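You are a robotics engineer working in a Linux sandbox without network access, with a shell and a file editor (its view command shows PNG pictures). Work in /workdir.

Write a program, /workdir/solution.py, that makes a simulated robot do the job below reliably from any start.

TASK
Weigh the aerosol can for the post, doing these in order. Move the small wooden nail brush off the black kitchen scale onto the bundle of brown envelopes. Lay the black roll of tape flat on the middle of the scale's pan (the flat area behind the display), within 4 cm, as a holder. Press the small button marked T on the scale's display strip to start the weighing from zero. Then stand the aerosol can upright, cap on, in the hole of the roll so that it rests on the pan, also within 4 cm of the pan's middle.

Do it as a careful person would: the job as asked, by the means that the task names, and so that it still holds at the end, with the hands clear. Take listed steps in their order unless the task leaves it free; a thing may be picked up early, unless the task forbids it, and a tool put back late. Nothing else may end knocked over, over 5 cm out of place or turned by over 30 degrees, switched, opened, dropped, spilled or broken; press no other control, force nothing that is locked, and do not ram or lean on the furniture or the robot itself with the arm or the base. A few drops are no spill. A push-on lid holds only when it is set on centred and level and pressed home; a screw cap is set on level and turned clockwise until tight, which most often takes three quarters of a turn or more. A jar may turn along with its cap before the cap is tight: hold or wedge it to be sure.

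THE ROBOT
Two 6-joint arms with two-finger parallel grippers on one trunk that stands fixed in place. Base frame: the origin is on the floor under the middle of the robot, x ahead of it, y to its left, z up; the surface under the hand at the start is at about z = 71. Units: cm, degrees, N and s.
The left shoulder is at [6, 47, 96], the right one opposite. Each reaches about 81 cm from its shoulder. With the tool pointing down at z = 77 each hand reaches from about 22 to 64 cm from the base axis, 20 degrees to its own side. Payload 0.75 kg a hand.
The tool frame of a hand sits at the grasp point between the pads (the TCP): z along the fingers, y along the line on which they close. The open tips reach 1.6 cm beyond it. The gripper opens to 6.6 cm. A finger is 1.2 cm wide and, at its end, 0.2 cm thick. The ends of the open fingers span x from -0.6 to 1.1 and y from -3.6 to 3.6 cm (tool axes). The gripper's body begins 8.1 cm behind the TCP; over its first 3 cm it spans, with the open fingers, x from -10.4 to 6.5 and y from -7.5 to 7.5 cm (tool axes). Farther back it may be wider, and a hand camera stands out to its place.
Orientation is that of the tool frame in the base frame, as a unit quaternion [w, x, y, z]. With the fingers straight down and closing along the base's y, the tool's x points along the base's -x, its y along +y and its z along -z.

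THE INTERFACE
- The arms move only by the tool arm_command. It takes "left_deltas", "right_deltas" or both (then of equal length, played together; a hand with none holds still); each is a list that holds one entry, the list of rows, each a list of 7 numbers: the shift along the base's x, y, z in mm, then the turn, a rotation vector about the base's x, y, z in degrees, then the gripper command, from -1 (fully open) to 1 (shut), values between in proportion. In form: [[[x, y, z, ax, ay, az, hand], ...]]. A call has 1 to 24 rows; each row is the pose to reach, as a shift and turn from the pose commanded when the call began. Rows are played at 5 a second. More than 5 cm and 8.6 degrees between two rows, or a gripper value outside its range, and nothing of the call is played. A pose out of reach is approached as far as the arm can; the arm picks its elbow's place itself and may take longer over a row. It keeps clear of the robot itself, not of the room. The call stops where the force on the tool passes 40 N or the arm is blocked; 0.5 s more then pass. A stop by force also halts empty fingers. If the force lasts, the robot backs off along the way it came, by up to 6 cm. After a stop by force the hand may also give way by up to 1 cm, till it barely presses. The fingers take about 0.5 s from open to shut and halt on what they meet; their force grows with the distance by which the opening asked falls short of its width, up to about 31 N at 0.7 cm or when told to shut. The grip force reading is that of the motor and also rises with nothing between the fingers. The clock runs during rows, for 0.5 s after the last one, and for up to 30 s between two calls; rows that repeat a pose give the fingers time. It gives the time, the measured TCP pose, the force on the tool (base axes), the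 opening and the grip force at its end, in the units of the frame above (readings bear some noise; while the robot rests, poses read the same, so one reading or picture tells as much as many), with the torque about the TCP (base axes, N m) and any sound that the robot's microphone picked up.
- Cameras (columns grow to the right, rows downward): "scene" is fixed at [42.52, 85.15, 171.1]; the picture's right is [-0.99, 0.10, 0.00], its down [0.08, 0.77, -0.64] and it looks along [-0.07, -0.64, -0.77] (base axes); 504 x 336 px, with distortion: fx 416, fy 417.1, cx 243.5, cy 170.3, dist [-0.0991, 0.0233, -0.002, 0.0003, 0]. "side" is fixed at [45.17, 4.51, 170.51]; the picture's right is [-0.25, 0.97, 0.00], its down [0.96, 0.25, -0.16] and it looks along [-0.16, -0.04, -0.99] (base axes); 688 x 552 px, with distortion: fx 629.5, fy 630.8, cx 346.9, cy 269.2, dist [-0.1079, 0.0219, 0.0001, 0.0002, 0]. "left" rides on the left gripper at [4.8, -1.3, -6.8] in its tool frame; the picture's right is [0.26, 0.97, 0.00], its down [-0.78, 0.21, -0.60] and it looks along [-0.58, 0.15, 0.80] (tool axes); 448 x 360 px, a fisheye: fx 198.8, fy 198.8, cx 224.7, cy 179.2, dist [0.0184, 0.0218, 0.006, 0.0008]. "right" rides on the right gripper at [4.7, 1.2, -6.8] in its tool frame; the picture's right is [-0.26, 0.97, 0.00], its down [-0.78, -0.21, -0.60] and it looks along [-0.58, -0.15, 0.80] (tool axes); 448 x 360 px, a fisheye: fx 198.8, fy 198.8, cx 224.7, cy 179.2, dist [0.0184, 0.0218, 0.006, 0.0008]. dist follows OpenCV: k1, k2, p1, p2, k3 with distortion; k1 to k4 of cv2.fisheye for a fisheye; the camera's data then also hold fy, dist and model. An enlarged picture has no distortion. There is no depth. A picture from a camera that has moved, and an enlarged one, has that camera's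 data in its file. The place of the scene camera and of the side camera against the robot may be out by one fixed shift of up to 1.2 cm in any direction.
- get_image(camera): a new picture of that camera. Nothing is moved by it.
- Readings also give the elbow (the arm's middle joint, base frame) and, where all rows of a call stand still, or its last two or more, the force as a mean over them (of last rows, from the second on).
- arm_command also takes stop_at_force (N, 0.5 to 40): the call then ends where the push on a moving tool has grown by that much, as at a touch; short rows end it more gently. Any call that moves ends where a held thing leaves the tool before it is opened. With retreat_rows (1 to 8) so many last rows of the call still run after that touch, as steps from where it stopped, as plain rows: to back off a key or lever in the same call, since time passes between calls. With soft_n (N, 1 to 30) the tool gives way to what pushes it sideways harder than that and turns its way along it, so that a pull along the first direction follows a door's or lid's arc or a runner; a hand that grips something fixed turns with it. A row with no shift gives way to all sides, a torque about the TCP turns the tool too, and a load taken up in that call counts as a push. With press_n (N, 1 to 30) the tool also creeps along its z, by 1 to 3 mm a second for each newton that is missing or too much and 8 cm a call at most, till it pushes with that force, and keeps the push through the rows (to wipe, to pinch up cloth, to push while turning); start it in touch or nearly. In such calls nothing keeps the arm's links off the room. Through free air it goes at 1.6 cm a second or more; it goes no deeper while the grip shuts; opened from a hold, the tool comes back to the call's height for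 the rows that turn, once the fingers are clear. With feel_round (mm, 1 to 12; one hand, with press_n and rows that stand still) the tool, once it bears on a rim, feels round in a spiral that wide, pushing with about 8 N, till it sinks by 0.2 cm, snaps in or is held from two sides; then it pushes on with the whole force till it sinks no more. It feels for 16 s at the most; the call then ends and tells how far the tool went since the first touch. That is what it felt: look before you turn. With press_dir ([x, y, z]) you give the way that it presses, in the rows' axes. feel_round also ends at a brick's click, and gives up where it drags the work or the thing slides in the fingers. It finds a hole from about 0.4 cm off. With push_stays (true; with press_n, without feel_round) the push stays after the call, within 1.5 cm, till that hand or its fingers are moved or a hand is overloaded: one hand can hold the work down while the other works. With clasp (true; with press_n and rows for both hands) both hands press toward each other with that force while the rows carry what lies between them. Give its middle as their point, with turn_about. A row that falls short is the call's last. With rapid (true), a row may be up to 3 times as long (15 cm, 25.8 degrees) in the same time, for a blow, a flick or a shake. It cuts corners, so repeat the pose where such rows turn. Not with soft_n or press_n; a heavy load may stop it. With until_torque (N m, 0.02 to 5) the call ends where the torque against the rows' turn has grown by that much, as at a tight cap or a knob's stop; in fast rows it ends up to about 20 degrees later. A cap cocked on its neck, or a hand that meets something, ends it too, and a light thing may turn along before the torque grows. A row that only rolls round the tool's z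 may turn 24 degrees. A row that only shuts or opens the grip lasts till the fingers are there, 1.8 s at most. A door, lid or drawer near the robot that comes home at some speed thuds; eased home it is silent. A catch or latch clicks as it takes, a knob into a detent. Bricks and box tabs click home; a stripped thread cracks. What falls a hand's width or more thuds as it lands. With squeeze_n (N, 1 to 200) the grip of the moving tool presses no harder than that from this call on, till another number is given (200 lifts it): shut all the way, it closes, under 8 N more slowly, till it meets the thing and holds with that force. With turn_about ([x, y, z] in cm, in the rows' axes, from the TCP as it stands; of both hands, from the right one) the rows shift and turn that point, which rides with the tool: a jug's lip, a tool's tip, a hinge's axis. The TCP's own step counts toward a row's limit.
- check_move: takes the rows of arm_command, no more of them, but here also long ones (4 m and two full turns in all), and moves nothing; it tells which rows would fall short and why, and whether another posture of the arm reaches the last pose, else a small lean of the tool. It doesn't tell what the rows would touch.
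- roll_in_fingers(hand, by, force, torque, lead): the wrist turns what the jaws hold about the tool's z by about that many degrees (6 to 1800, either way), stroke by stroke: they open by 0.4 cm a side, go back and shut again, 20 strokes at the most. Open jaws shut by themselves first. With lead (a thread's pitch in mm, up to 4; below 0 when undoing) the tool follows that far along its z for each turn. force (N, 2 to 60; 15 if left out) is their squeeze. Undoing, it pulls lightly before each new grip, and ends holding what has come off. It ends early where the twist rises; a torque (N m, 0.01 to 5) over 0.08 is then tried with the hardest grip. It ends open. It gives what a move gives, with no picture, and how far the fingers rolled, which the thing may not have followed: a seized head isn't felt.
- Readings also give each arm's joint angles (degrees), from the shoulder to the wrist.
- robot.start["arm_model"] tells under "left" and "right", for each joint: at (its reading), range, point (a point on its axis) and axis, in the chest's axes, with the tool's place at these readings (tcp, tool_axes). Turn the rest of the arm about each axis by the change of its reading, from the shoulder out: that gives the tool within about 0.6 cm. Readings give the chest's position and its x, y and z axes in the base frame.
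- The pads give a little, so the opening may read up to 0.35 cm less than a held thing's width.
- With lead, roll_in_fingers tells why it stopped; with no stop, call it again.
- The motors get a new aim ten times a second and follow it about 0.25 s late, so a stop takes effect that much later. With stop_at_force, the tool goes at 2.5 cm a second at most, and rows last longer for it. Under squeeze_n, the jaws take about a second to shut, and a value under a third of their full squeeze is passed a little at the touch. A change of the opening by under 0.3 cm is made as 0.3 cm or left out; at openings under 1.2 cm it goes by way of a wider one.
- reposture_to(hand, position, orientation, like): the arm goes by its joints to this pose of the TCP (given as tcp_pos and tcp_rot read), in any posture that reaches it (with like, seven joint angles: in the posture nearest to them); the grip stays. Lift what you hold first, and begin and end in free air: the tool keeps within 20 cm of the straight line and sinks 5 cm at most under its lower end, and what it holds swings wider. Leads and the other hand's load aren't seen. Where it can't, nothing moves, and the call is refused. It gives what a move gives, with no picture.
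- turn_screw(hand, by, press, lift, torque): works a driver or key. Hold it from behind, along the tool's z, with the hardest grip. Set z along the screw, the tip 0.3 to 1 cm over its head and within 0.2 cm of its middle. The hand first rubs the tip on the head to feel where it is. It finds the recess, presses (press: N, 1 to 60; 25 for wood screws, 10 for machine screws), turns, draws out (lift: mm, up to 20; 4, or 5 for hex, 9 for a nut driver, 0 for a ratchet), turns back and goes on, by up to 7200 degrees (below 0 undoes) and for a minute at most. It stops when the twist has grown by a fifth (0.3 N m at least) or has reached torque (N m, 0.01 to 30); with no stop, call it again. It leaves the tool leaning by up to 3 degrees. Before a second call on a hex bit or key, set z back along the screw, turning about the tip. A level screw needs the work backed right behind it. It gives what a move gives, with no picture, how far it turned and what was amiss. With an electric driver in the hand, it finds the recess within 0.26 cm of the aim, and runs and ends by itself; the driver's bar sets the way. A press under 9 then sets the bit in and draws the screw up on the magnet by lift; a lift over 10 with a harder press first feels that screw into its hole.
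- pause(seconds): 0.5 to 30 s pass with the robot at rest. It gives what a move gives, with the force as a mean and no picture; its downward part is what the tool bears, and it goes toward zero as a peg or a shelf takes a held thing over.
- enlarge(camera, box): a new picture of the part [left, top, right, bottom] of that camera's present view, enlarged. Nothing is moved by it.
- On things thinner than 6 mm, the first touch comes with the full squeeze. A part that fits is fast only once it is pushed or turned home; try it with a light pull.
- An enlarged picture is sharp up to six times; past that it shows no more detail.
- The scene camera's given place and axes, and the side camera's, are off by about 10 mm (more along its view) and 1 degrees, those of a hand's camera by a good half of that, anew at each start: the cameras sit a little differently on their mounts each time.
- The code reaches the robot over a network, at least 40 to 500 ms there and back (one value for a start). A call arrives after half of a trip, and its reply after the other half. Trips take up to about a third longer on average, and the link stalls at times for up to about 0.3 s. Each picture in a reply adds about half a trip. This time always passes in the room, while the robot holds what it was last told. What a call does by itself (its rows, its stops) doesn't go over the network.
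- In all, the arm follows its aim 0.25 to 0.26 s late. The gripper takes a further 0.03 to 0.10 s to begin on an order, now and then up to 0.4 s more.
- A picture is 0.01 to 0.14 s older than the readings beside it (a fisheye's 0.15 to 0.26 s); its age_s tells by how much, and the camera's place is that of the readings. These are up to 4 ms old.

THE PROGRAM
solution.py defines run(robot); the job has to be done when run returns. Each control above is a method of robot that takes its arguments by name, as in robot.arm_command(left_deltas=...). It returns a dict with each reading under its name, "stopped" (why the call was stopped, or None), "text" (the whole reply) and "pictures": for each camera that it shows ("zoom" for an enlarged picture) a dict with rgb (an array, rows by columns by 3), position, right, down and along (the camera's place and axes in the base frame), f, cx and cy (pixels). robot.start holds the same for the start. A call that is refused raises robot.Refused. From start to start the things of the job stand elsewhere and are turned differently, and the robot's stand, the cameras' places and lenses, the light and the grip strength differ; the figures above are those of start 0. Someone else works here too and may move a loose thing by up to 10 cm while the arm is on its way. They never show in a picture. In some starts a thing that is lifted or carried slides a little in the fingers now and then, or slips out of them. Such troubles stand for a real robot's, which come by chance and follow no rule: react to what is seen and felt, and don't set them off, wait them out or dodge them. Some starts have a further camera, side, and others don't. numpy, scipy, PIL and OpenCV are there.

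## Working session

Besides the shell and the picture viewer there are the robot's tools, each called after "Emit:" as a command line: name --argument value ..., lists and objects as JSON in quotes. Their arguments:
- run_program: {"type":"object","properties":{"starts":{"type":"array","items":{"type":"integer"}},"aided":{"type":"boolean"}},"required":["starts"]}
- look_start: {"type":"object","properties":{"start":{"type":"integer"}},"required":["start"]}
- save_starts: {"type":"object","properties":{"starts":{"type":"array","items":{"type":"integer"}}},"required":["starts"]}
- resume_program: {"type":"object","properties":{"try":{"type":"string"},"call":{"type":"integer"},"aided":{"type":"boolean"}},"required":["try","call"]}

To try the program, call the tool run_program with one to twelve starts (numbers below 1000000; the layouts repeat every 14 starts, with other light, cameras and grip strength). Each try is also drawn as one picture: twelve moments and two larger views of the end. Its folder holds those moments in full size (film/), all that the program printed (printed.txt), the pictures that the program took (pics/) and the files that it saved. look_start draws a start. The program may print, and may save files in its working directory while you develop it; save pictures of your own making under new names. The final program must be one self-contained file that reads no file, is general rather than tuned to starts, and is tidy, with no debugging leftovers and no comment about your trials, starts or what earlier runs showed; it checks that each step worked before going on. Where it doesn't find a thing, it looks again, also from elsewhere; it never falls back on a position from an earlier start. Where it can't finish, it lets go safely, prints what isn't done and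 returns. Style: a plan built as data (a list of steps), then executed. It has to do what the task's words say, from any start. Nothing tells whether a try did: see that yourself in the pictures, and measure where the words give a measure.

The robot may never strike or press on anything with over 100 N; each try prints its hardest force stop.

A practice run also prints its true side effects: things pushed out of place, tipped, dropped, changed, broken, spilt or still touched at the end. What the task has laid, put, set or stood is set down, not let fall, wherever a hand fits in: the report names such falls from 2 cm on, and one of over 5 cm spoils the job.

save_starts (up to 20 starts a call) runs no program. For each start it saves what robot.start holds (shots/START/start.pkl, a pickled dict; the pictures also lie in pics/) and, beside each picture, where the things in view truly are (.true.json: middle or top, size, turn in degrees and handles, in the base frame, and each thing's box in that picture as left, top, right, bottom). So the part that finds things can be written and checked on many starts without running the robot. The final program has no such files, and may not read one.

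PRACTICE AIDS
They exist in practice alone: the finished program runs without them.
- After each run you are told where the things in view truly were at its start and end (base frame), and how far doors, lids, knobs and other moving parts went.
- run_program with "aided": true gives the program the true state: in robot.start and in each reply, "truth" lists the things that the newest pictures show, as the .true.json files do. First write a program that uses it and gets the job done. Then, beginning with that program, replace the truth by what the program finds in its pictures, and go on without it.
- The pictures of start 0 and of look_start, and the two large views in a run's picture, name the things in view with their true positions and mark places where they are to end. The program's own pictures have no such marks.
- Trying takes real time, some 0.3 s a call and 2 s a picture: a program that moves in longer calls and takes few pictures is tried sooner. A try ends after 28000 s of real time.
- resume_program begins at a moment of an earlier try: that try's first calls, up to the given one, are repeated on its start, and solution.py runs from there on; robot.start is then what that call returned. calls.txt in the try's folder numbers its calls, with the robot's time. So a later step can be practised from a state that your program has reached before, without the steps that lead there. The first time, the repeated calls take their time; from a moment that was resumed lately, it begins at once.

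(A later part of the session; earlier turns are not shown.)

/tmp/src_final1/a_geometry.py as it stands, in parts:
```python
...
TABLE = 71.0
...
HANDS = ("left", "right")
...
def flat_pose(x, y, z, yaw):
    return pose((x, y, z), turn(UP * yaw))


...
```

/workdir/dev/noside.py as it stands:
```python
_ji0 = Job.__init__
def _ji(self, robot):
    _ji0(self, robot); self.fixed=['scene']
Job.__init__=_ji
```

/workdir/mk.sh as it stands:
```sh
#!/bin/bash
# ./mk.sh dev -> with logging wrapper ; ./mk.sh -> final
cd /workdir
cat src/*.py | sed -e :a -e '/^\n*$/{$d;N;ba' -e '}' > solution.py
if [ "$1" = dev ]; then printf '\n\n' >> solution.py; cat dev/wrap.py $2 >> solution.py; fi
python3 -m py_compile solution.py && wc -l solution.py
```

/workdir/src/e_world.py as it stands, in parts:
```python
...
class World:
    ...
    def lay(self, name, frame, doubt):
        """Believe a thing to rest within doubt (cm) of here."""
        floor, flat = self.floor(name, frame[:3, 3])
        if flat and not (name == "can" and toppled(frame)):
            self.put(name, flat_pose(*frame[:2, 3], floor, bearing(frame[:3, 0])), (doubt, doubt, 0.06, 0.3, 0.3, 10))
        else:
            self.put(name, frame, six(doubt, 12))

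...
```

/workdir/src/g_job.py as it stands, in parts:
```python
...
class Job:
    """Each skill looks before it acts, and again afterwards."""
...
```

```bash
cd /workdir && cat src/d_arm.py && cat dev/ed.py && ls runs/034_start110 && cat runs/034_start110/calls.txt | sed -n 60,110p | cut -c1-220
```

```text
# ---------------------------------------------------------------- the shape of an arm
# Joints: waist, shoulder, elbow, forearm roll, wrist pitch, wrist roll.

UPPER_ARM, CRANK, FOREARM, HAND_LENGTH = 30.58, 11.24, 30.0, 19.97
JOINT_RANGE = np.array([[-175, -104, 2, -175, -105, -175], [175, 70, 178, 175, 126, 175]])
JOINT_SIGNS = {"left": np.array([-1, 1, 1, -1, 1, -1]), "right": np.ones(6)}
STRETCH = 59.7          # the farthest that the wrist goes from the shoulder
WIDE = 6.6              # the gripper's full opening
PALM_BALLS = np.array([     # x, y, z and radius in the tool's frame
    (0, -5.2, -10.6, 3.0), (0, 5.2, -10.6, 3.0), (0, 0, -12, 4.4), (0, 0, -18, 4.2),
    (4.8, 0, -8.6, 2.6), (-8.4, 0, -10.6, 3.2), (-5.2, 0, -12.6, 3.0)])


def spin(axis, angles):
    return Rotation.from_euler(axis, np.reshape(angles, (-1, 1)), degrees=True).as_matrix()


def attitude(heading, pitch):
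    """Tool axes that point along a bearing and this far below the level, and close level."""
    return turn(UP * heading) @ turn((0, 90 + pitch, 0))


def finger_balls(opening):
    return np.array([(0, side * (opening / 2 + out), z, radius) for side in (-1, 1)
                     for out, z, radius in ((0.4, 0.8, 0.9), (0.9, -1.4, 1.6), (2.0, -5.0, 2.5))])


class Arm(namedtuple("Arm", "shoulder offsets tip", defaults=(0, np.eye(4)))):
    """Kinematics for many postures at once.  offsets and tip: what the joint readings miss."""

    def links(self, joints):
        """The tool's poses, the elbows and the wrists."""
        q = (np.reshape(joints, (-1, 6)) + self.offsets).T
        waist = spin("z", q[0])
        forearm = waist @ spin("y", q[1] + q[2])
        elbow = self.shoulder + UPPER_ARM * (waist @ spin("y", q[1] + CRANK))[:, :, 2]
        wrist = elbow + FOREARM * forearm[:, :, 2]
        tools = np.tile(np.eye(4), (len(wrist), 1, 1))
        tools[:, :3, :3] = forearm @ Rotation.from_euler("ZYZ", q[3:].T, degrees=True).as_matrix()
        tools[:, :3, 3] = wrist + HAND_LENGTH * tools[:, :3, 2]
        return tools @ self.tip, elbow, wrist

    def tool(self, joints):
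        return self.links(joints)[0][0]

    def solve(self, tools, bend):
        """Postures for tool poses, or as near as the arm reaches.  bend: the wrist pitch's sign."""
        tools = np.reshape(tools, (-1, 4, 4)) @ inverse(self.tip)
        x, y, z = (tools[:, :3, 3] - HAND_LENGTH * tools[:, :3, 2] - self.shoulder).T
        span = np.clip(np.sqrt(x * x + y * y + z * z), 5, STRETCH)
        waist, slant = np.degrees([np.arctan2(y, x), np.arctan2(np.hypot(x, y), z)])
        upper, fore = (np.degrees(np.arccos((a * a + span * span - b * b) / (2 * a * span)))
                       for a, b in ((UPPER_ARM, FOREARM), (FOREARM, UPPER_ARM)))
        rest = (spin("z", waist) @ spin("y", slant + fore)).transpose(0, 2, 1) @ tools[:, :3, :3]
        wrist = np.degrees([np.arctan2(bend * rest[:, 1, 2], bend * rest[:, 0, 2]),
                            bend * np.arccos(np.clip(rest[:, 2, 2], -1, 1)),
                            np.arctan2(bend * rest[:, 2, 1], -bend * rest[:, 2, 0])])
        return np.column_stack([waist, slant - upper - CRANK, upper + fore + CRANK, *wrist]) - self.offsets

    def span(self, joints):
        """How far the wrist is from the shoulder."""
        return np.linalg.norm(self.links(joints)[2] - self.shoulder, axis=1)

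    def strain(self, joints):
        """How awkward postures are: stretched, near a joint's stop or with a straight wrist."""
        span = self.span(joints)
        room = np.minimum(joints - JOINT_RANGE[0], JOINT_RANGE[1] - joints).min(1)
        pitch = np.abs(joints[:, 4])
        return (excess(span - 51, 4) + excess(span - 53.5, 1.5) + excess(25 - pitch, 8) + excess(15 - room, 8)
                + (joints[:, 3] / 90) ** 2 + (joints[:, 5] / 150) ** 2
                + 100 * ((span > STRETCH - 1.7) | (room < 2) | (pitch < 9)))

    def hull(self, joints, balls):
        """Centres (postures x balls x 3) and radii of balls on the tool and along the arm."""
        tools, elbow, wrist = self.links(joints)
        on_tool = balls[:, :3] @ tools[:, :3, :3].transpose(0, 2, 1) + tools[:, None, :3, 3]
        on_arm = [start[:, None] + (end - start)[:, None] * np.linspace(0.1, 0.9, 5)[:, None]
                  for start, end in ((wrist, elbow), (elbow, self.shoulder))]
        return np.concatenate([on_tool, *on_arm], 1), np.r_[balls[:, 3], np.full(10, 4.2)]


def excess(amount, scale):
    return (np.maximum(amount, 0) / scale) ** 2


# ---------------------------------------------------------------- a hand's own fingers in its camera

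def finger_outline(opening):
    """The edges of both fingers near their tips, in the tool's frame."""
    back = np.linspace(0.1, 3.5, 12)[:, None]
    parts = []
    for side in (-1, 1):
        lines = [((0.52, 0.11, 1.6), (0.2, 0.433, -1), (1, 0, 0))]
        if opening > WIDE - 0.6:
            lines += [((-0.5, -0.19, 1.6), (-0.353, 0.095, -1), (-1, 0, 0)),
                      ((-0.4, -0.19, 1.6), (0.24, 0, 0), (0, 0, 1))]
        for start, along, out in lines:
            points = np.add(start, (0, 0.547 * opening, 0)) + back * along
            parts.append(edge(points * (1, side, 1), unit(along) * (1, side, 1), out, SHADE))
    return join(*parts)


def mount_shift(views, openings):
    """How far a hand's camera sits from its given place.  The views' poses are in the tool's frame."""
    best = np.zeros(3)
    for step, count, blur in ((0.1, 15, 1.5), (0.025, 6, 0.5)):
        axis = step * np.arange(-count, count + 1)
        shifts = best + np.stack(np.meshgrid(axis, axis, axis), -1).reshape(-1, 3)
        score = -0.5 * (shifts ** 2).sum(1)
        for view, opening in zip(views, openings):
            outline = finger_outline(opening)
            normals = trace(view, outline, np.eye(4))[1]
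            plane = cv2.GaussianBlur(view.planes[SHADE], (0, 0), blur)
            pixels = view.project(outline.points - shifts[:, None])
            score += conviction(sample(plane, pixels - normals) - sample(plane, pixels + normals), SHADE).sum(1)
        best = shifts[score.argmax()]
    return best


def mask_fingers(view, tool, opening):
    """Strike the hand's own fingers from what its picture shows."""
    sections = [(1.65, -0.5, 0.55, -0.2, 0.15), (-2.3, -1.85, 1.3, 0.15, 1.8), (-2.6, -1.9, 1.35, 0.2, 2.7),
                (-3.6, -2.2, 1.5, 0.3, 3.6), (-5, -2.6, 1.8, 0.4, 3.9), (-9, -2.6, 2.2, 0.4, 4.5)]
    for side in (-1, 1):
        rings = [[(x, side * (0.547 * opening + y), z) for x in (far, near) for y in (inner, outer)]
                 for z, far, near, inner, outer in sections]
        for front, back in zip(rings, rings[1:]):
            corners = np.clip(view.project(to_base(tool, front + back)), -2000, 2000)
            cv2.fillConvexPoly(view.free, cv2.convexHull(corners.round().astype(np.int32)), 0)
    view.free = cv2.erode(view.free, np.ones((5, 5), np.uint8))


def sub(f,a,b):
    s=open(f).read(); assert s.count(a)==1,(f,a,s.count(a)); open(f,'w').write(s.replace(a,b))
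def span(f,a,b,new):
    s=open(f).read(); assert s.count(a)==1,(f,a,s.count(a)); i=s.index(a); j=s.index(b,i+1); open(f,'w').write(s[:i]+new+s[j:])
S='src/b_shapes.py'; V='src/c_vision.py'; A='src/d_arm.py'; W='src/e_world.py'; H='src/f_hand.py'; J='src/g_job.py'
calls.txt
film
film.png
pics
printed.txt
solution.py
60 75.2 s arm_command
61 77.0 s arm_command
62 77.2 s get_image
63 79.4 s arm_command
64 79.5 s get_image
65 81.2 s arm_command
66 84.0 s arm_command
67 84.1 s get_image
68 84.8 s get_image
69 85.5 s get_image
70 89.9 s arm_command
71 90.0 s get_image
72 92.2 s arm_command
73 92.3 s get_image
74 94.5 s arm_command
75 95.9 s arm_command
76 98.7 s arm_command
77 98.8 s get_image
78 99.2 s get_image
79 99.9 s get_image
80 101.9 s arm_command
81 104.2 s arm_command
82 104.3 s get_image
83 104.9 s get_image
84 105.9 s get_image
85 108.3 s arm_command
86 108.4 s get_image
87 110.2 s arm_command
88 110.3 s get_image
89 112.5 s arm_command
90 114.9 s arm_command
91 117.3 s arm_command
92 118.8 s arm_command
93 121.7 s arm_command
94 121.8 s get_image
95 122.5 s enlarge
96 122.7 s get_image
97 123.4 s get_image
98 128.8 s arm_command
99 131.6 s reposture_to
100 136.3 s arm_command
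101 136.4 s get_image
102 137.0 s get_image
103 137.8 s get_image
104 140.1 s arm_command
105 142.1 s arm_command
106 142.2 s get_image
107 144.4 s arm_command
108 144.5 s get_image
109 146.5 s arm_command
110 146.6 s get_image
```

```bash
cd /workdir && cat > dev/f_phantom.py <<'EOF'
_l0=Job.look; _P={'n':0}
def _look(job,*cams,**k):
    if cams==HANDS and _P['n']==0:
        _P['n']=1
        job.world.lay('brush', flat_pose(66,-38,TABLE,0),1.0); job.world.witnesses['brush']={'scene'}
    return _l0(job,*cams,**k)
Job.look=_look
EOF
cat dev/noside.py dev/f_phantom.py > /tmp/f_both.py; ./mk.sh dev /tmp/f_both.py
```

```text
1655 solution.py
```

Emit:
run_program --starts '[4]' --aided true

```text
start 4: the program ran to its end; ended at 183 s after 123 calls; force stops 0; side effects: none; picture: runs/038_start4/film.png
truly, at the start (base frame, cm): nail brush middle [38.8, 10.2, 74.5], turned 14.0 degrees; bundle of envelopes middle [48.3, 31.0, 71.7], turned -159.0 degrees; duct tape middle [33.6, -15.2, 73.4], turned 30.0 degrees; kitchen scale pan top [43.8, 5.0, 72.8], turned -90.0 degrees; kitchen scale tare button middle [33.4, -0.5, 72.9], slid to -0.0 (shut 0.0, open 0.2); air freshener can middle [56.4, -16.1, 80.7], turned 44.0 degrees; lid middle [56.4, -16.1, 90.0], turned 44.0 degrees; kitchen scale middle [42.0, 5.0, 71.9], turned -90.0 degrees; front short carton flap middle [77.5, -22.1, 85.5], turned to -0.0 degrees (shut 0.0, open 160.0)
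truly, at the end (base frame, cm): nail brush middle [48.5, 31.1, 74.1], turned 21.0 degrees; bundle of envelopes middle [48.3, 31.0, 71.7], turned -159.0 degrees; duct tape middle [43.7, 4.9, 75.2], turned -28.0 degrees; kitchen scale pan top [43.8, 5.0, 72.8], turned -90.0 degrees; kitchen scale tare button middle [33.4, -0.5, 72.9], slid to -0.0 (shut 0.0, open 0.2); air freshener can middle [43.5, 5.1, 82.5], turned 65.0 degrees; lid middle [43.5, 5.1, 91.8], turned 65.0 degrees
truly, parts that move: kitchen scale tare button slides from 0 (shut) to 2 (open) mm: -0 at the start, -0 to 2 on the way, -0 at the end; front short carton flap turns from 0 (shut) to 160 (open) degrees: -0 at the start, -0 to -0 on the way, -0 at the end; right long carton flap turns from 0 (shut) to 160 (open) degrees: 0 at the start, 0 to 0 on the way, 0 at the end; shoe box lid turns from 0 (shut) to 165 (open) degrees: -0 at the start, -0 to -0 on the way, -0 at the end; left long carton flap turns from 0 (shut) to 160 (open) degrees: 0 at the start, 0 to 0 on the way, 0 at the end
Trouble: the brush isn't where it seemed to be
t 183.0 cpu 23 calls 123 pics 61 troubles 1
```

```bash
cd /workdir && ./mk.sh dev dev/noside.py
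```

```text
1648 solution.py
```

Emit:
run_program --starts '[14,15,16,17,19,20,21,22,23,24,25,26]' --aided true

```text
start 14: the program ran to its end; ended at 200 s after 118 calls; force stops 0; side effects: none; picture: runs/039_start14/film.png
truly, at the start (base frame, cm): nail brush middle [38.5, 4.0, 74.5], turned -89.0 degrees; bundle of envelopes middle [46.2, 25.5, 71.7], turned -135.0 degrees; duct tape middle [36.6, -27.3, 73.4], turned -4.0 degrees; kitchen scale pan top [43.8, 0.0, 72.8], turned -90.0 degrees; kitchen scale tare button middle [33.4, -5.5, 72.9], slid to -0.0 (shut 0.0, open 0.2); air freshener can middle [52.4, -18.9, 80.7], turned 127.0 degrees; lid middle [52.4, -18.9, 90.0], turned 127.0 degrees; kitchen scale middle [42.0, 0.0, 71.9], turned -90.0 degrees; front short carton flap middle [77.5, -27.1, 85.5], turned to -0.0 degrees (shut 0.0, open 160.0)
truly, at the end (base frame, cm): nail brush middle [46.3, 25.6, 74.1], turned -50.0 degrees; bundle of envelopes middle [46.2, 25.5, 71.7], turned -135.0 degrees; duct tape middle [43.7, -0.1, 75.2], turned 92.0 degrees; kitchen scale pan top [43.8, 0.0, 72.8], turned -90.0 degrees; kitchen scale tare button middle [33.4, -5.5, 72.9], slid to -0.0 (shut 0.0, open 0.2); air freshener can middle [43.7, 0.1, 82.5], turned 141.0 degrees
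truly, parts that move: kitchen scale tare button slides from 0 (shut) to 2 (open) mm: -0 at the start, -0 to 0.9 on the way, -0 at the end; front short carton flap turns from 0 (shut) to 160 (open) degrees: -0 at the start, -0 to -0 on the way, -0 at the end; shoe box lid turns from 0 (shut) to 165 (open) degrees: -0 at the start, -0 to -0 on the way, -0 at the end; left long carton flap turns from 0 (shut) to 160 (open) degrees: 0 at the start, 0 to 0 on the way, 0 at the end; right long carton flap turns from 0 (shut) to 160 (open) degrees: 0 at the start, 0 to 0 on the way, 0 at the end
t 199.3 cpu 28 calls 118 pics 57 troubles 0

start 15: the program ran to its end; ended at 183 s after 121 calls; force stops 0; side effects: none; picture: runs/039_start15/film.png
truly, at the start (base frame, cm): nail brush middle [37.7, 5.4, 74.5], turned -168.0 degrees; bundle of envelopes middle [40.1, 36.8, 71.7], turned 77.0 degrees; duct tape middle [28.4, -30.7, 73.4], turned 110.0 degrees; kitchen scale pan top [38.8, 0.0, 72.8], turned -90.0 degrees; kitchen scale tare button middle [28.4, -5.5, 72.9], slid to -0.0 (shut 0.0, open 0.2); air freshener can middle [47.1, -24.1, 80.7], turned -172.0 degrees; lid middle [47.1, -24.1, 90.0], turned -172.0 degrees; kitchen scale middle [37.0, 0.0, 71.9], turned -90.0 degrees
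truly, at the end (base frame, cm): nail brush middle [40.0, 36.7, 74.1], turned 180.0 degrees; bundle of envelopes middle [40.2, 36.8, 71.7], turned 77.0 degrees; duct tape middle [38.7, -0.2, 75.2], turned 56.0 degrees; kitchen scale pan top [38.8, 0.0, 72.8], turned -90.0 degrees; kitchen scale tare button middle [28.4, -5.5, 72.9], slid to -0.0 (shut 0.0, open 0.2); air freshener can middle [38.6, 0.1, 82.5], turned -145.0 degrees; lid middle [38.6, 0.1, 91.8], turned -145.0 degrees
truly, parts that move: kitchen scale tare button slides from 0 (shut) to 2 (open) mm: -0 at the start, -0 to 1.3 on the way, -0 at the end; front short carton flap turns from 0 (shut) to 160 (open) degrees: -0 at the start, -0 to -0 on the way, -0 at the end; shoe box lid turns from 0 (shut) to 165 (open) degrees: -0 at the start, -0 to -0 on the way, -0 at the end; left long carton flap turns from 0 (shut) to 160 (open) degrees: 0 at the start, 0 to 0 on the way, 0 at the end; right long carton flap turns from 0 (shut) to 160 (open) degrees: 0 at the start, 0 to 0 on the way, 0 at the end
t 182.6 cpu 27 calls 121 pics 60 troubles 0

start 16: the program ran to its end; ended at 256 s after 178 calls; force stops 0; side effects: brush tipped; picture: runs/039_start16/film.png
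truly, at the start (base frame, cm): nail brush middle [43.5, -3.1, 74.5], turned 95.0 degrees; bundle of envelopes middle [53.3, 22.5, 71.7], turned -109.0 degrees; duct tape middle [41.4, -29.4, 73.4], turned 97.0 degrees; kitchen scale pan top [48.8, 0.0, 72.8], turned -90.0 degrees; kitchen scale tare button middle [38.4, -5.5, 72.9], slid to -0.0 (shut 0.0, open 0.2); air freshener can middle [69.4, -17.2, 80.7], turned 128.0 degrees; lid middle [69.4, -17.2, 90.0], turned 128.0 degrees; kitchen scale middle [47.0, 0.0, 71.9], turned -90.0 degrees; front short carton flap middle [82.5, -27.1, 85.5], turned to -0.0 degrees (shut 0.0, open 160.0)
truly, at the end (base frame, cm): nail brush middle [52.7, 22.0, 74.1], turned 94.0 degrees; bundle of envelopes middle [53.3, 22.5, 71.7], turned -109.0 degrees; duct tape middle [48.7, -0.4, 75.2], turned 95.0 degrees; kitchen scale pan top [48.8, 0.0, 72.8], turned -90.0 degrees; kitchen scale tare button middle [38.4, -5.5, 72.9], slid to -0.0 (shut 0.0, open 0.2); air freshener can middle [48.7, -0.2, 82.5], turned 147.0 degrees
truly, parts that move: kitchen scale tare button slides from 0 (shut) to 2 (open) mm: -0 at the start, -0 to 1.7 on the way, -0 at the end; front short carton flap turns from 0 (shut) to 160 (open) degrees: -0 at the start, -0 to -0 on the way, -0 at the end; shoe box lid turns from 0 (shut) to 165 (open) degrees: -0 at the start, -0 to -0 on the way, -0 at the end; left long carton flap turns from 0 (shut) to 160 (open) degrees: 0 at the start, 0 to 0 on the way, 0 at the end; right long carton flap turns from 0 (shut) to 160 (open) degrees: 0 at the start, 0 to 0 on the way, 0 at the end
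Trouble: the right hand was stopped in row 5 (right hand): the held thing left the tool; the commanded pose is now the measured one
Trouble: the brush isn't where it seemed to be
t 256.0 cpu 42 calls 178 pics 97 troubles 2

start 17: the program ran to its end; ended at 182 s after 120 calls; force stops 0; side effects: none; picture: runs/039_start17/film.png
truly, at the start (base frame, cm): nail brush middle [47.3, 6.7, 74.5], turned 18.0 degrees; bundle of envelopes middle [60.0, 30.1, 71.7], turned 178.0 degrees; duct tape middle [39.5, -22.8, 73.4], turned 126.0 degrees; kitchen scale pan top [48.8, 5.0, 72.8], turned -90.0 degrees; kitchen scale tare button middle [38.4, -0.5, 72.9], slid to -0.0 (shut 0.0, open 0.2); air freshener can middle [62.7, -19.8, 80.7], turned -17.0 degrees; lid middle [62.7, -19.8, 90.0], turned -17.0 degrees; kitchen scale middle [47.0, 5.0, 71.9], turned -90.0 degrees; front short carton flap middle [82.5, -22.1, 85.5], turned to -0.0 degrees (shut 0.0, open 160.0)
truly, at the end (base frame, cm): nail brush middle [60.4, 30.2, 74.1], turned 11.0 degrees; bundle of envelopes middle [60.0, 30.1, 71.7], turned 178.0 degrees; duct tape middle [48.9, 4.6, 75.2], turned 49.0 degrees; kitchen scale pan top [48.8, 5.0, 72.8], turned -90.0 degrees; kitchen scale tare button middle [38.4, -0.5, 72.9], slid to -0.0 (shut 0.0, open 0.2); air freshener can middle [48.8, 5.0, 82.5], turned 1.0 degrees; lid middle [48.8, 5.0, 91.8], turned 1.0 degrees
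truly, parts that move: kitchen scale tare button slides from 0 (shut) to 2 (open) mm: -0 at the start, -0 to 2 on the way, -0 at the end; front short carton flap turns from 0 (shut) to 160 (open) degrees: -0 at the start, -0 to -0 on the way, -0 at the end; shoe box lid turns from 0 (shut) to 165 (open) degrees: -0 at the start, -0 to -0 on the way, -0 at the end; left long carton flap turns from 0 (shut) to 160 (open) degrees: 0 at the start, 0 to 0 on the way, 0 at the end; right long carton flap turns from 0 (shut) to 160 (open) degrees: 0 at the start, 0 to 0 on the way, 0 at the end
t 181.5 cpu 26 calls 120 pics 58 troubles 0

start 19: the program ran to its end; ended at 183 s after 119 calls; force stops 0; side effects: none; picture: runs/039_start19/film.png
truly, at the start (base frame, cm): nail brush middle [38.7, -6.6, 74.5], turned 131.0 degrees; bundle of envelopes middle [44.9, 33.4, 71.7], turned 87.0 degrees; duct tape middle [33.6, -20.9, 73.4], turned -95.0 degrees; kitchen scale pan top [43.8, -5.0, 72.8], turned -90.0 degrees; kitchen scale tare button middle [33.4, -10.5, 72.9], slid to -0.0 (shut 0.0, open 0.2); air freshener can middle [60.5, -24.8, 80.7], turned 2.0 degrees; lid middle [60.5, -24.8, 90.0], turned 2.0 degrees; kitchen scale middle [42.0, -5.0, 71.9], turned -90.0 degrees
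truly, at the end (base frame, cm): nail brush middle [44.9, 33.4, 74.1], turned -149.0 degrees; bundle of envelopes middle [44.9, 33.4, 71.7], turned 86.0 degrees; duct tape middle [43.5, -5.2, 75.2], turned -125.0 degrees; kitchen scale pan top [43.8, -5.0, 72.8], turned -90.0 degrees; kitchen scale tare button middle [33.4, -10.5, 72.9], slid to -0.0 (shut 0.0, open 0.2); air freshener can middle [43.5, -5.0, 82.5], turned 35.0 degrees
truly, parts that move: kitchen scale tare button slides from 0 (shut) to 2 (open) mm: -0 at the start, -0 to 1.6 on the way, -0 at the end; front short carton flap turns from 0 (shut) to 160 (open) degrees: -0 at the start, -0 to -0 on the way, -0 at the end; left long carton flap turns from 0 (shut) to 160 (open) degrees: 0 at the start, 0 to 0 on the way, 0 at the end; right long carton flap turns from 0 (shut) to 160 (open) degrees: 0 at the start, 0 to 0 on the way, 0 at the end
t 183.0 cpu 28 calls 119 pics 60 troubles 0

start 20: the program ran to its end; ended at 193 s after 120 calls; force stops 0; side effects: none; picture: runs/039_start20/film.png
truly, at the start (base frame, cm): nail brush middle [47.4, 9.7, 74.5], turned -7.0 degrees; bundle of envelopes middle [63.2, 28.8, 71.7], turned 59.0 degrees; duct tape middle [45.4, -16.5, 73.4], turned 50.0 degrees; kitchen scale pan top [48.8, 5.0, 72.8], turned -90.0 degrees; kitchen scale tare button middle [38.4, -0.5, 72.9], slid to -0.0 (shut 0.0, open 0.2); air freshener can middle [67.5, -17.7, 80.7], turned 9.0 degrees; kitchen scale middle [47.0, 5.0, 71.9], turned -90.0 degrees; lid middle [67.5, -17.7, 90.0], turned 9.0 degrees
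truly, at the end (base frame, cm): nail brush middle [63.2, 28.8, 74.1], turned -10.0 degrees; bundle of envelopes middle [63.2, 28.8, 71.7], turned 59.0 degrees; duct tape middle [48.6, 5.0, 75.2], turned 135.0 degrees; kitchen scale pan top [48.8, 5.0, 72.8], turned -90.0 degrees; kitchen scale tare button middle [38.4, -0.5, 72.9], slid to -0.0 (shut 0.0, open 0.2); air freshener can middle [48.4, 5.2, 82.5], turned 32.0 degrees; lid middle [48.4, 5.2, 91.8], turned 32.0 degrees
truly, parts that move: kitchen scale tare button slides from 0 (shut) to 2 (open) mm: -0 at the start, -0 to 1.9 on the way, -0 at the end; shoe box lid turns from 0 (shut) to 165 (open) degrees: -0 at the start, -0 to -0 on the way, -0 at the end; front short carton flap turns from 0 (shut) to 160 (open) degrees: -0 at the start, -0 to -0 on the way, -0 at the end; left long carton flap turns from 0 (shut) to 160 (open) degrees: 0 at the start, 0 to 0 on the way, 0 at the end; right long carton flap turns from 0 (shut) to 160 (open) degrees: 0 at the start, 0 to 0 on the way, 0 at the end
t 192.9 cpu 26 calls 120 pics 58 troubles 0

start 21: the program ran to its end; ended at 165 s after 115 calls; force stops 0; side effects: none; picture: runs/039_start21/film.png
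truly, at the start (base frame, cm): nail brush middle [36.1, -2.3, 74.5], turned -77.0 degrees; bundle of envelopes middle [49.7, 18.8, 71.7], turned 23.0 degrees; duct tape middle [39.6, -25.2, 73.4], turned 40.0 degrees; kitchen scale pan top [43.8, -5.0, 72.8], turned -90.0 degrees; kitchen scale tare button middle [33.4, -10.5, 72.9], slid to -0.0 (shut 0.0, open 0.2); air freshener can middle [60.7, -25.3, 80.7], turned 71.0 degrees; lid middle [60.7, -25.3, 90.0], turned 71.0 degrees; kitchen scale middle [42.0, -5.0, 71.9], turned -90.0 degrees
truly, at the end (base frame, cm): nail brush middle [50.0, 18.8, 74.1], turned -40.0 degrees; bundle of envelopes middle [49.7, 18.8, 71.7], turned 23.0 degrees; duct tape middle [43.9, -5.0, 75.2], turned 25.0 degrees; kitchen scale pan top [43.8, -5.0, 72.8], turned -90.0 degrees; kitchen scale tare button middle [33.4, -10.5, 72.9], slid to -0.0 (shut 0.0, open 0.2); air freshener can middle [43.8, -4.6, 82.5], turned 100.0 degrees
truly, parts that move: kitchen scale tare button slides from 0 (shut) to 2 (open) mm: -0 at the start, -0 to 1.8 on the way, -0 at the end; shoe box lid turns from 0 (shut) to 165 (open) degrees: -0 at the start, -0 to -0 on the way, -0 at the end; front short carton flap turns from 0 (shut) to 160 (open) degrees: -0 at the start, -0 to -0 on the way, -0 at the end; left long carton flap turns from 0 (shut) to 160 (open) degrees: 0 at the start, 0 to 0 on the way, 0 at the end; right long carton flap turns from 0 (shut) to 160 (open) degrees: 0 at the start, 0 to 0 on the way, 0 at the end
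t 164.7 cpu 25 calls 115 pics 57 troubles 0

start 22: the program ran to its end; ended at 179 s after 121 calls; force stops 0; side effects: none; picture: runs/039_start22/film.png
truly, at the start (base frame, cm): nail brush middle [45.3, 1.2, 74.5], turned -21.0 degrees; bundle of envelopes middle [57.8, 19.1, 71.7], turned 177.0 degrees; duct tape middle [35.1, -31.2, 73.4], turned -15.0 degrees; kitchen scale pan top [43.8, 0.0, 72.8], turned -90.0 degrees; kitchen scale tare button middle [33.4, -5.5, 72.9], slid to -0.0 (shut 0.0, open 0.2); air freshener can middle [46.5, -27.5, 80.7], turned 0.0 degrees; lid middle [46.5, -27.5, 90.0], turned 0.0 degrees; kitchen scale middle [42.0, 0.0, 71.9], turned -90.0 degrees; front short carton flap middle [77.5, -27.1, 85.5], turned to -0.0 degrees (shut 0.0, open 160.0)
truly, at the end (base frame, cm): nail brush middle [58.1, 19.0, 74.1], turned -9.0 degrees; bundle of envelopes middle [57.8, 19.1, 71.7], turned 177.0 degrees; duct tape middle [43.6, -0.2, 75.2], turned 66.0 degrees; kitchen scale pan top [43.8, 0.0, 72.8], turned -90.0 degrees; kitchen scale tare button middle [33.4, -5.5, 72.9], slid to -0.0 (shut 0.0, open 0.2); air freshener can middle [43.7, 0.0, 82.5], turned 19.0 degrees
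truly, parts that move: kitchen scale tare button slides from 0 (shut) to 2 (open) mm: -0 at the start, -0 to 2 on the way, -0 at the end; front short carton flap turns from 0 (shut) to 160 (open) degrees: -0 at the start, -0 to -0 on the way, -0 at the end; shoe box lid turns from 0 (shut) to 165 (open) degrees: -0 at the start, -0 to -0 on the way, -0 at the end
t 179.0 cpu 27 calls 121 pics 59 troubles 0

start 23: the program ran to its end; ended at 244 s after 153 calls; force stops 0; side effects: none; picture: runs/039_start23/film.png
truly, at the start (base frame, cm): nail brush middle [49.4, 0.6, 74.5], turned 175.0 degrees; bundle of envelopes middle [41.3, 21.3, 71.7], turned -56.0 degrees; duct tape middle [32.6, -22.1, 73.4], turned -161.0 degrees; kitchen scale pan top [43.8, -5.0, 72.8], turned -90.0 degrees; kitchen scale tare button middle [33.4, -10.5, 72.9], slid to -0.0 (shut 0.0, open 0.2); air freshener can middle [47.1, -31.0, 80.7], turned 138.0 degrees; lid middle [47.1, -31.0, 90.0], turned 138.0 degrees; kitchen scale middle [42.0, -5.0, 71.9], turned -90.0 degrees; front short carton flap middle [77.5, -32.1, 85.5], turned to -0.0 degrees (shut 0.0, open 160.0)
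truly, at the end (base frame, cm): nail brush middle [41.4, 21.5, 74.1], turned -108.0 degrees; bundle of envelopes middle [41.3, 21.3, 71.7], turned -56.0 degrees; duct tape middle [43.9, -5.2, 75.2], turned -118.0 degrees; kitchen scale pan top [43.8, -5.0, 72.8], turned -90.0 degrees; kitchen scale tare button middle [33.4, -10.5, 72.9], slid to -0.0 (shut 0.0, open 0.2); air freshener can middle [43.9, -4.9, 82.5], turned 175.0 degrees
truly, parts that move: kitchen scale tare button slides from 0 (shut) to 2 (open) mm: -0 at the start, -0 to 1.4 on the way, -0 at the end; front short carton flap turns from 0 (shut) to 160 (open) degrees: -0 at the start, -0 to -0 on the way, -0 at the end; shoe box lid turns from 0 (shut) to 165 (open) degrees: -0 at the start, -0 to -0 on the way, -0 at the end
Trouble: the left hand was stopped in row 9 (left hand): the held thing left the tool; the commanded pose is now the measured one
Trouble: the left hand was stopped in row 13 (left hand): the held thing left the tool; the commanded pose is now the measured one
t 243.3 cpu 32 calls 153 pics 72 troubles 2

start 24: the program ran to its end; ended at 193 s after 128 calls; force stops 0; side effects: none; picture: runs/039_start24/film.png
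truly, at the start (base frame, cm): nail brush middle [49.1, 9.3, 74.5], turned 46.0 degrees; bundle of envelopes middle [48.0, 30.0, 71.7], turned -166.0 degrees; duct tape middle [33.7, -21.2, 73.4], turned 57.0 degrees; kitchen scale pan top [43.8, 5.0, 72.8], turned -90.0 degrees; kitchen scale tare button middle [33.4, -0.5, 72.9], slid to -0.0 (shut 0.0, open 0.2); air freshener can middle [58.2, -3.6, 80.7], turned -173.0 degrees; lid middle [58.2, -3.6, 90.0], turned -173.0 degrees; kitchen scale middle [42.0, 5.0, 71.9], turned -90.0 degrees
truly, at the end (base frame, cm): nail brush middle [48.1, 30.0, 74.1], turned 90.0 degrees; bundle of envelopes middle [48.0, 30.0, 71.7], turned -166.0 degrees; duct tape middle [44.1, 5.2, 75.2], turned -16.0 degrees; kitchen scale pan top [43.8, 5.0, 72.8], turned -90.0 degrees; kitchen scale tare button middle [33.4, -0.5, 72.9], slid to -0.0 (shut 0.0, open 0.2); air freshener can middle [43.9, 5.4, 82.5], turned -155.0 degrees; lid middle [43.9, 5.4, 91.8], turned -155.0 degrees
truly, parts that move: kitchen scale tare button slides from 0 (shut) to 2 (open) mm: -0 at the start, -0 to 1.1 on the way, -0 at the end; front short carton flap turns from 0 (shut) to 160 (open) degrees: -0 at the start, -0 to -0 on the way, -0 at the end; shoe box lid turns from 0 (shut) to 165 (open) degrees: -0 at the start, -0 to -0 on the way, -0 at the end; left long carton flap turns from 0 (shut) to 160 (open) degrees: 0 at the start, 0 to 0 on the way, 0 at the end; right long carton flap turns from 0 (shut) to 160 (open) degrees: 0 at the start, 0 to 0 on the way, 0 at the end
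t 193.3 cpu 28 calls 128 pics 63 troubles 0

start 25: the program ran to its end; ended at 197 s after 116 calls; force stops 0; side effects: none; picture: runs/039_start25/film.png
truly, at the start (base frame, cm): nail brush middle [46.9, 0.3, 74.5], turned 8.0 degrees; bundle of envelopes middle [48.4, 32.6, 71.7], turned -124.0 degrees; duct tape middle [40.4, -29.3, 73.4], turned -27.0 degrees; kitchen scale pan top [48.8, -5.0, 72.8], turned -90.0 degrees; kitchen scale tare button middle [38.4, -10.5, 72.9], slid to -0.0 (shut 0.0, open 0.2); air freshener can middle [55.4, -22.4, 80.7], turned -36.0 degrees; lid middle [55.4, -22.4, 90.0], turned -36.0 degrees; kitchen scale middle [47.0, -5.0, 71.9], turned -90.0 degrees
truly, at the end (base frame, cm): nail brush middle [48.8, 32.6, 74.1], turned 99.0 degrees; bundle of envelopes middle [48.5, 32.6, 71.7], turned -124.0 degrees; duct tape middle [48.8, -4.8, 75.2], turned -60.0 degrees; kitchen scale pan top [48.8, -5.0, 72.8], turned -90.0 degrees; kitchen scale tare button middle [38.4, -10.5, 72.9], slid to -0.0 (shut 0.0, open 0.2); air freshener can middle [48.8, -4.7, 82.5], turned -12.0 degrees
truly, parts that move: kitchen scale tare button slides from 0 (shut) to 2 (open) mm: -0 at the start, -0 to 1.3 on the way, -0 at the end; front short carton flap turns from 0 (shut) to 160 (open) degrees: -0 at the start, -0 to -0 on the way, -0 at the end; left long carton flap turns from 0 (shut) to 160 (open) degrees: 0 at the start, 0 to 0 on the way, 0 at the end
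t 196.7 cpu 24 calls 116 pics 57 troubles 0

start 26: the program ran to its end; ended at 198 s after 126 calls; force stops 0; side effects: none; picture: runs/039_start26/film.png
truly, at the start (base frame, cm): nail brush middle [36.0, 1.8, 74.5], turned 129.0 degrees; bundle of envelopes middle [46.3, 32.3, 71.7], turned 163.0 degrees; duct tape middle [31.4, -25.3, 73.4], turned -47.0 degrees; kitchen scale pan top [38.8, 5.0, 72.8], turned -90.0 degrees; kitchen scale tare button middle [28.4, -0.5, 72.9], slid to -0.0 (shut 0.0, open 0.2); air freshener can middle [58.2, -8.6, 80.7], turned -10.0 degrees; lid middle [58.2, -8.6, 90.0], turned -10.0 degrees; kitchen scale middle [37.0, 5.0, 71.9], turned -90.0 degrees; front short carton flap middle [72.5, -22.1, 85.5], turned to -0.0 degrees (shut 0.0, open 160.0)
truly, at the end (base frame, cm): nail brush middle [46.6, 32.2, 74.1], turned 159.0 degrees; bundle of envelopes middle [46.3, 32.3, 71.7], turned 163.0 degrees; duct tape middle [38.8, 5.2, 75.2], turned -106.0 degrees; kitchen scale pan top [38.8, 5.0, 72.8], turned -90.0 degrees; kitchen scale tare button middle [28.4, -0.5, 72.9], slid to -0.0 (shut 0.0, open 0.2); air freshener can middle [38.8, 5.3, 82.5], turned 9.0 degrees; lid middle [38.8, 5.3, 91.8], turned 9.0 degrees
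truly, parts that move: kitchen scale tare button slides from 0 (shut) to 2 (open) mm: -0 at the start, -0 to 2 on the way, -0 at the end; front short carton flap turns from 0 (shut) to 160 (open) degrees: -0 at the start, -0 to -0 on the way, -0 at the end; left long carton flap turns from 0 (shut) to 160 (open) degrees: 0 at the start, 0 to 0 on the way, 0 at the end; right long carton flap turns from 0 (shut) to 160 (open) degrees: 0 at the start, 0 to 0 on the way, 0 at the end; shoe box lid turns from 0 (shut) to 165 (open) degrees: -0 at the start, -0 to -0 on the way, -0 at the end
t 198.1 cpu 34 calls 126 pics 62 troubles 0
```

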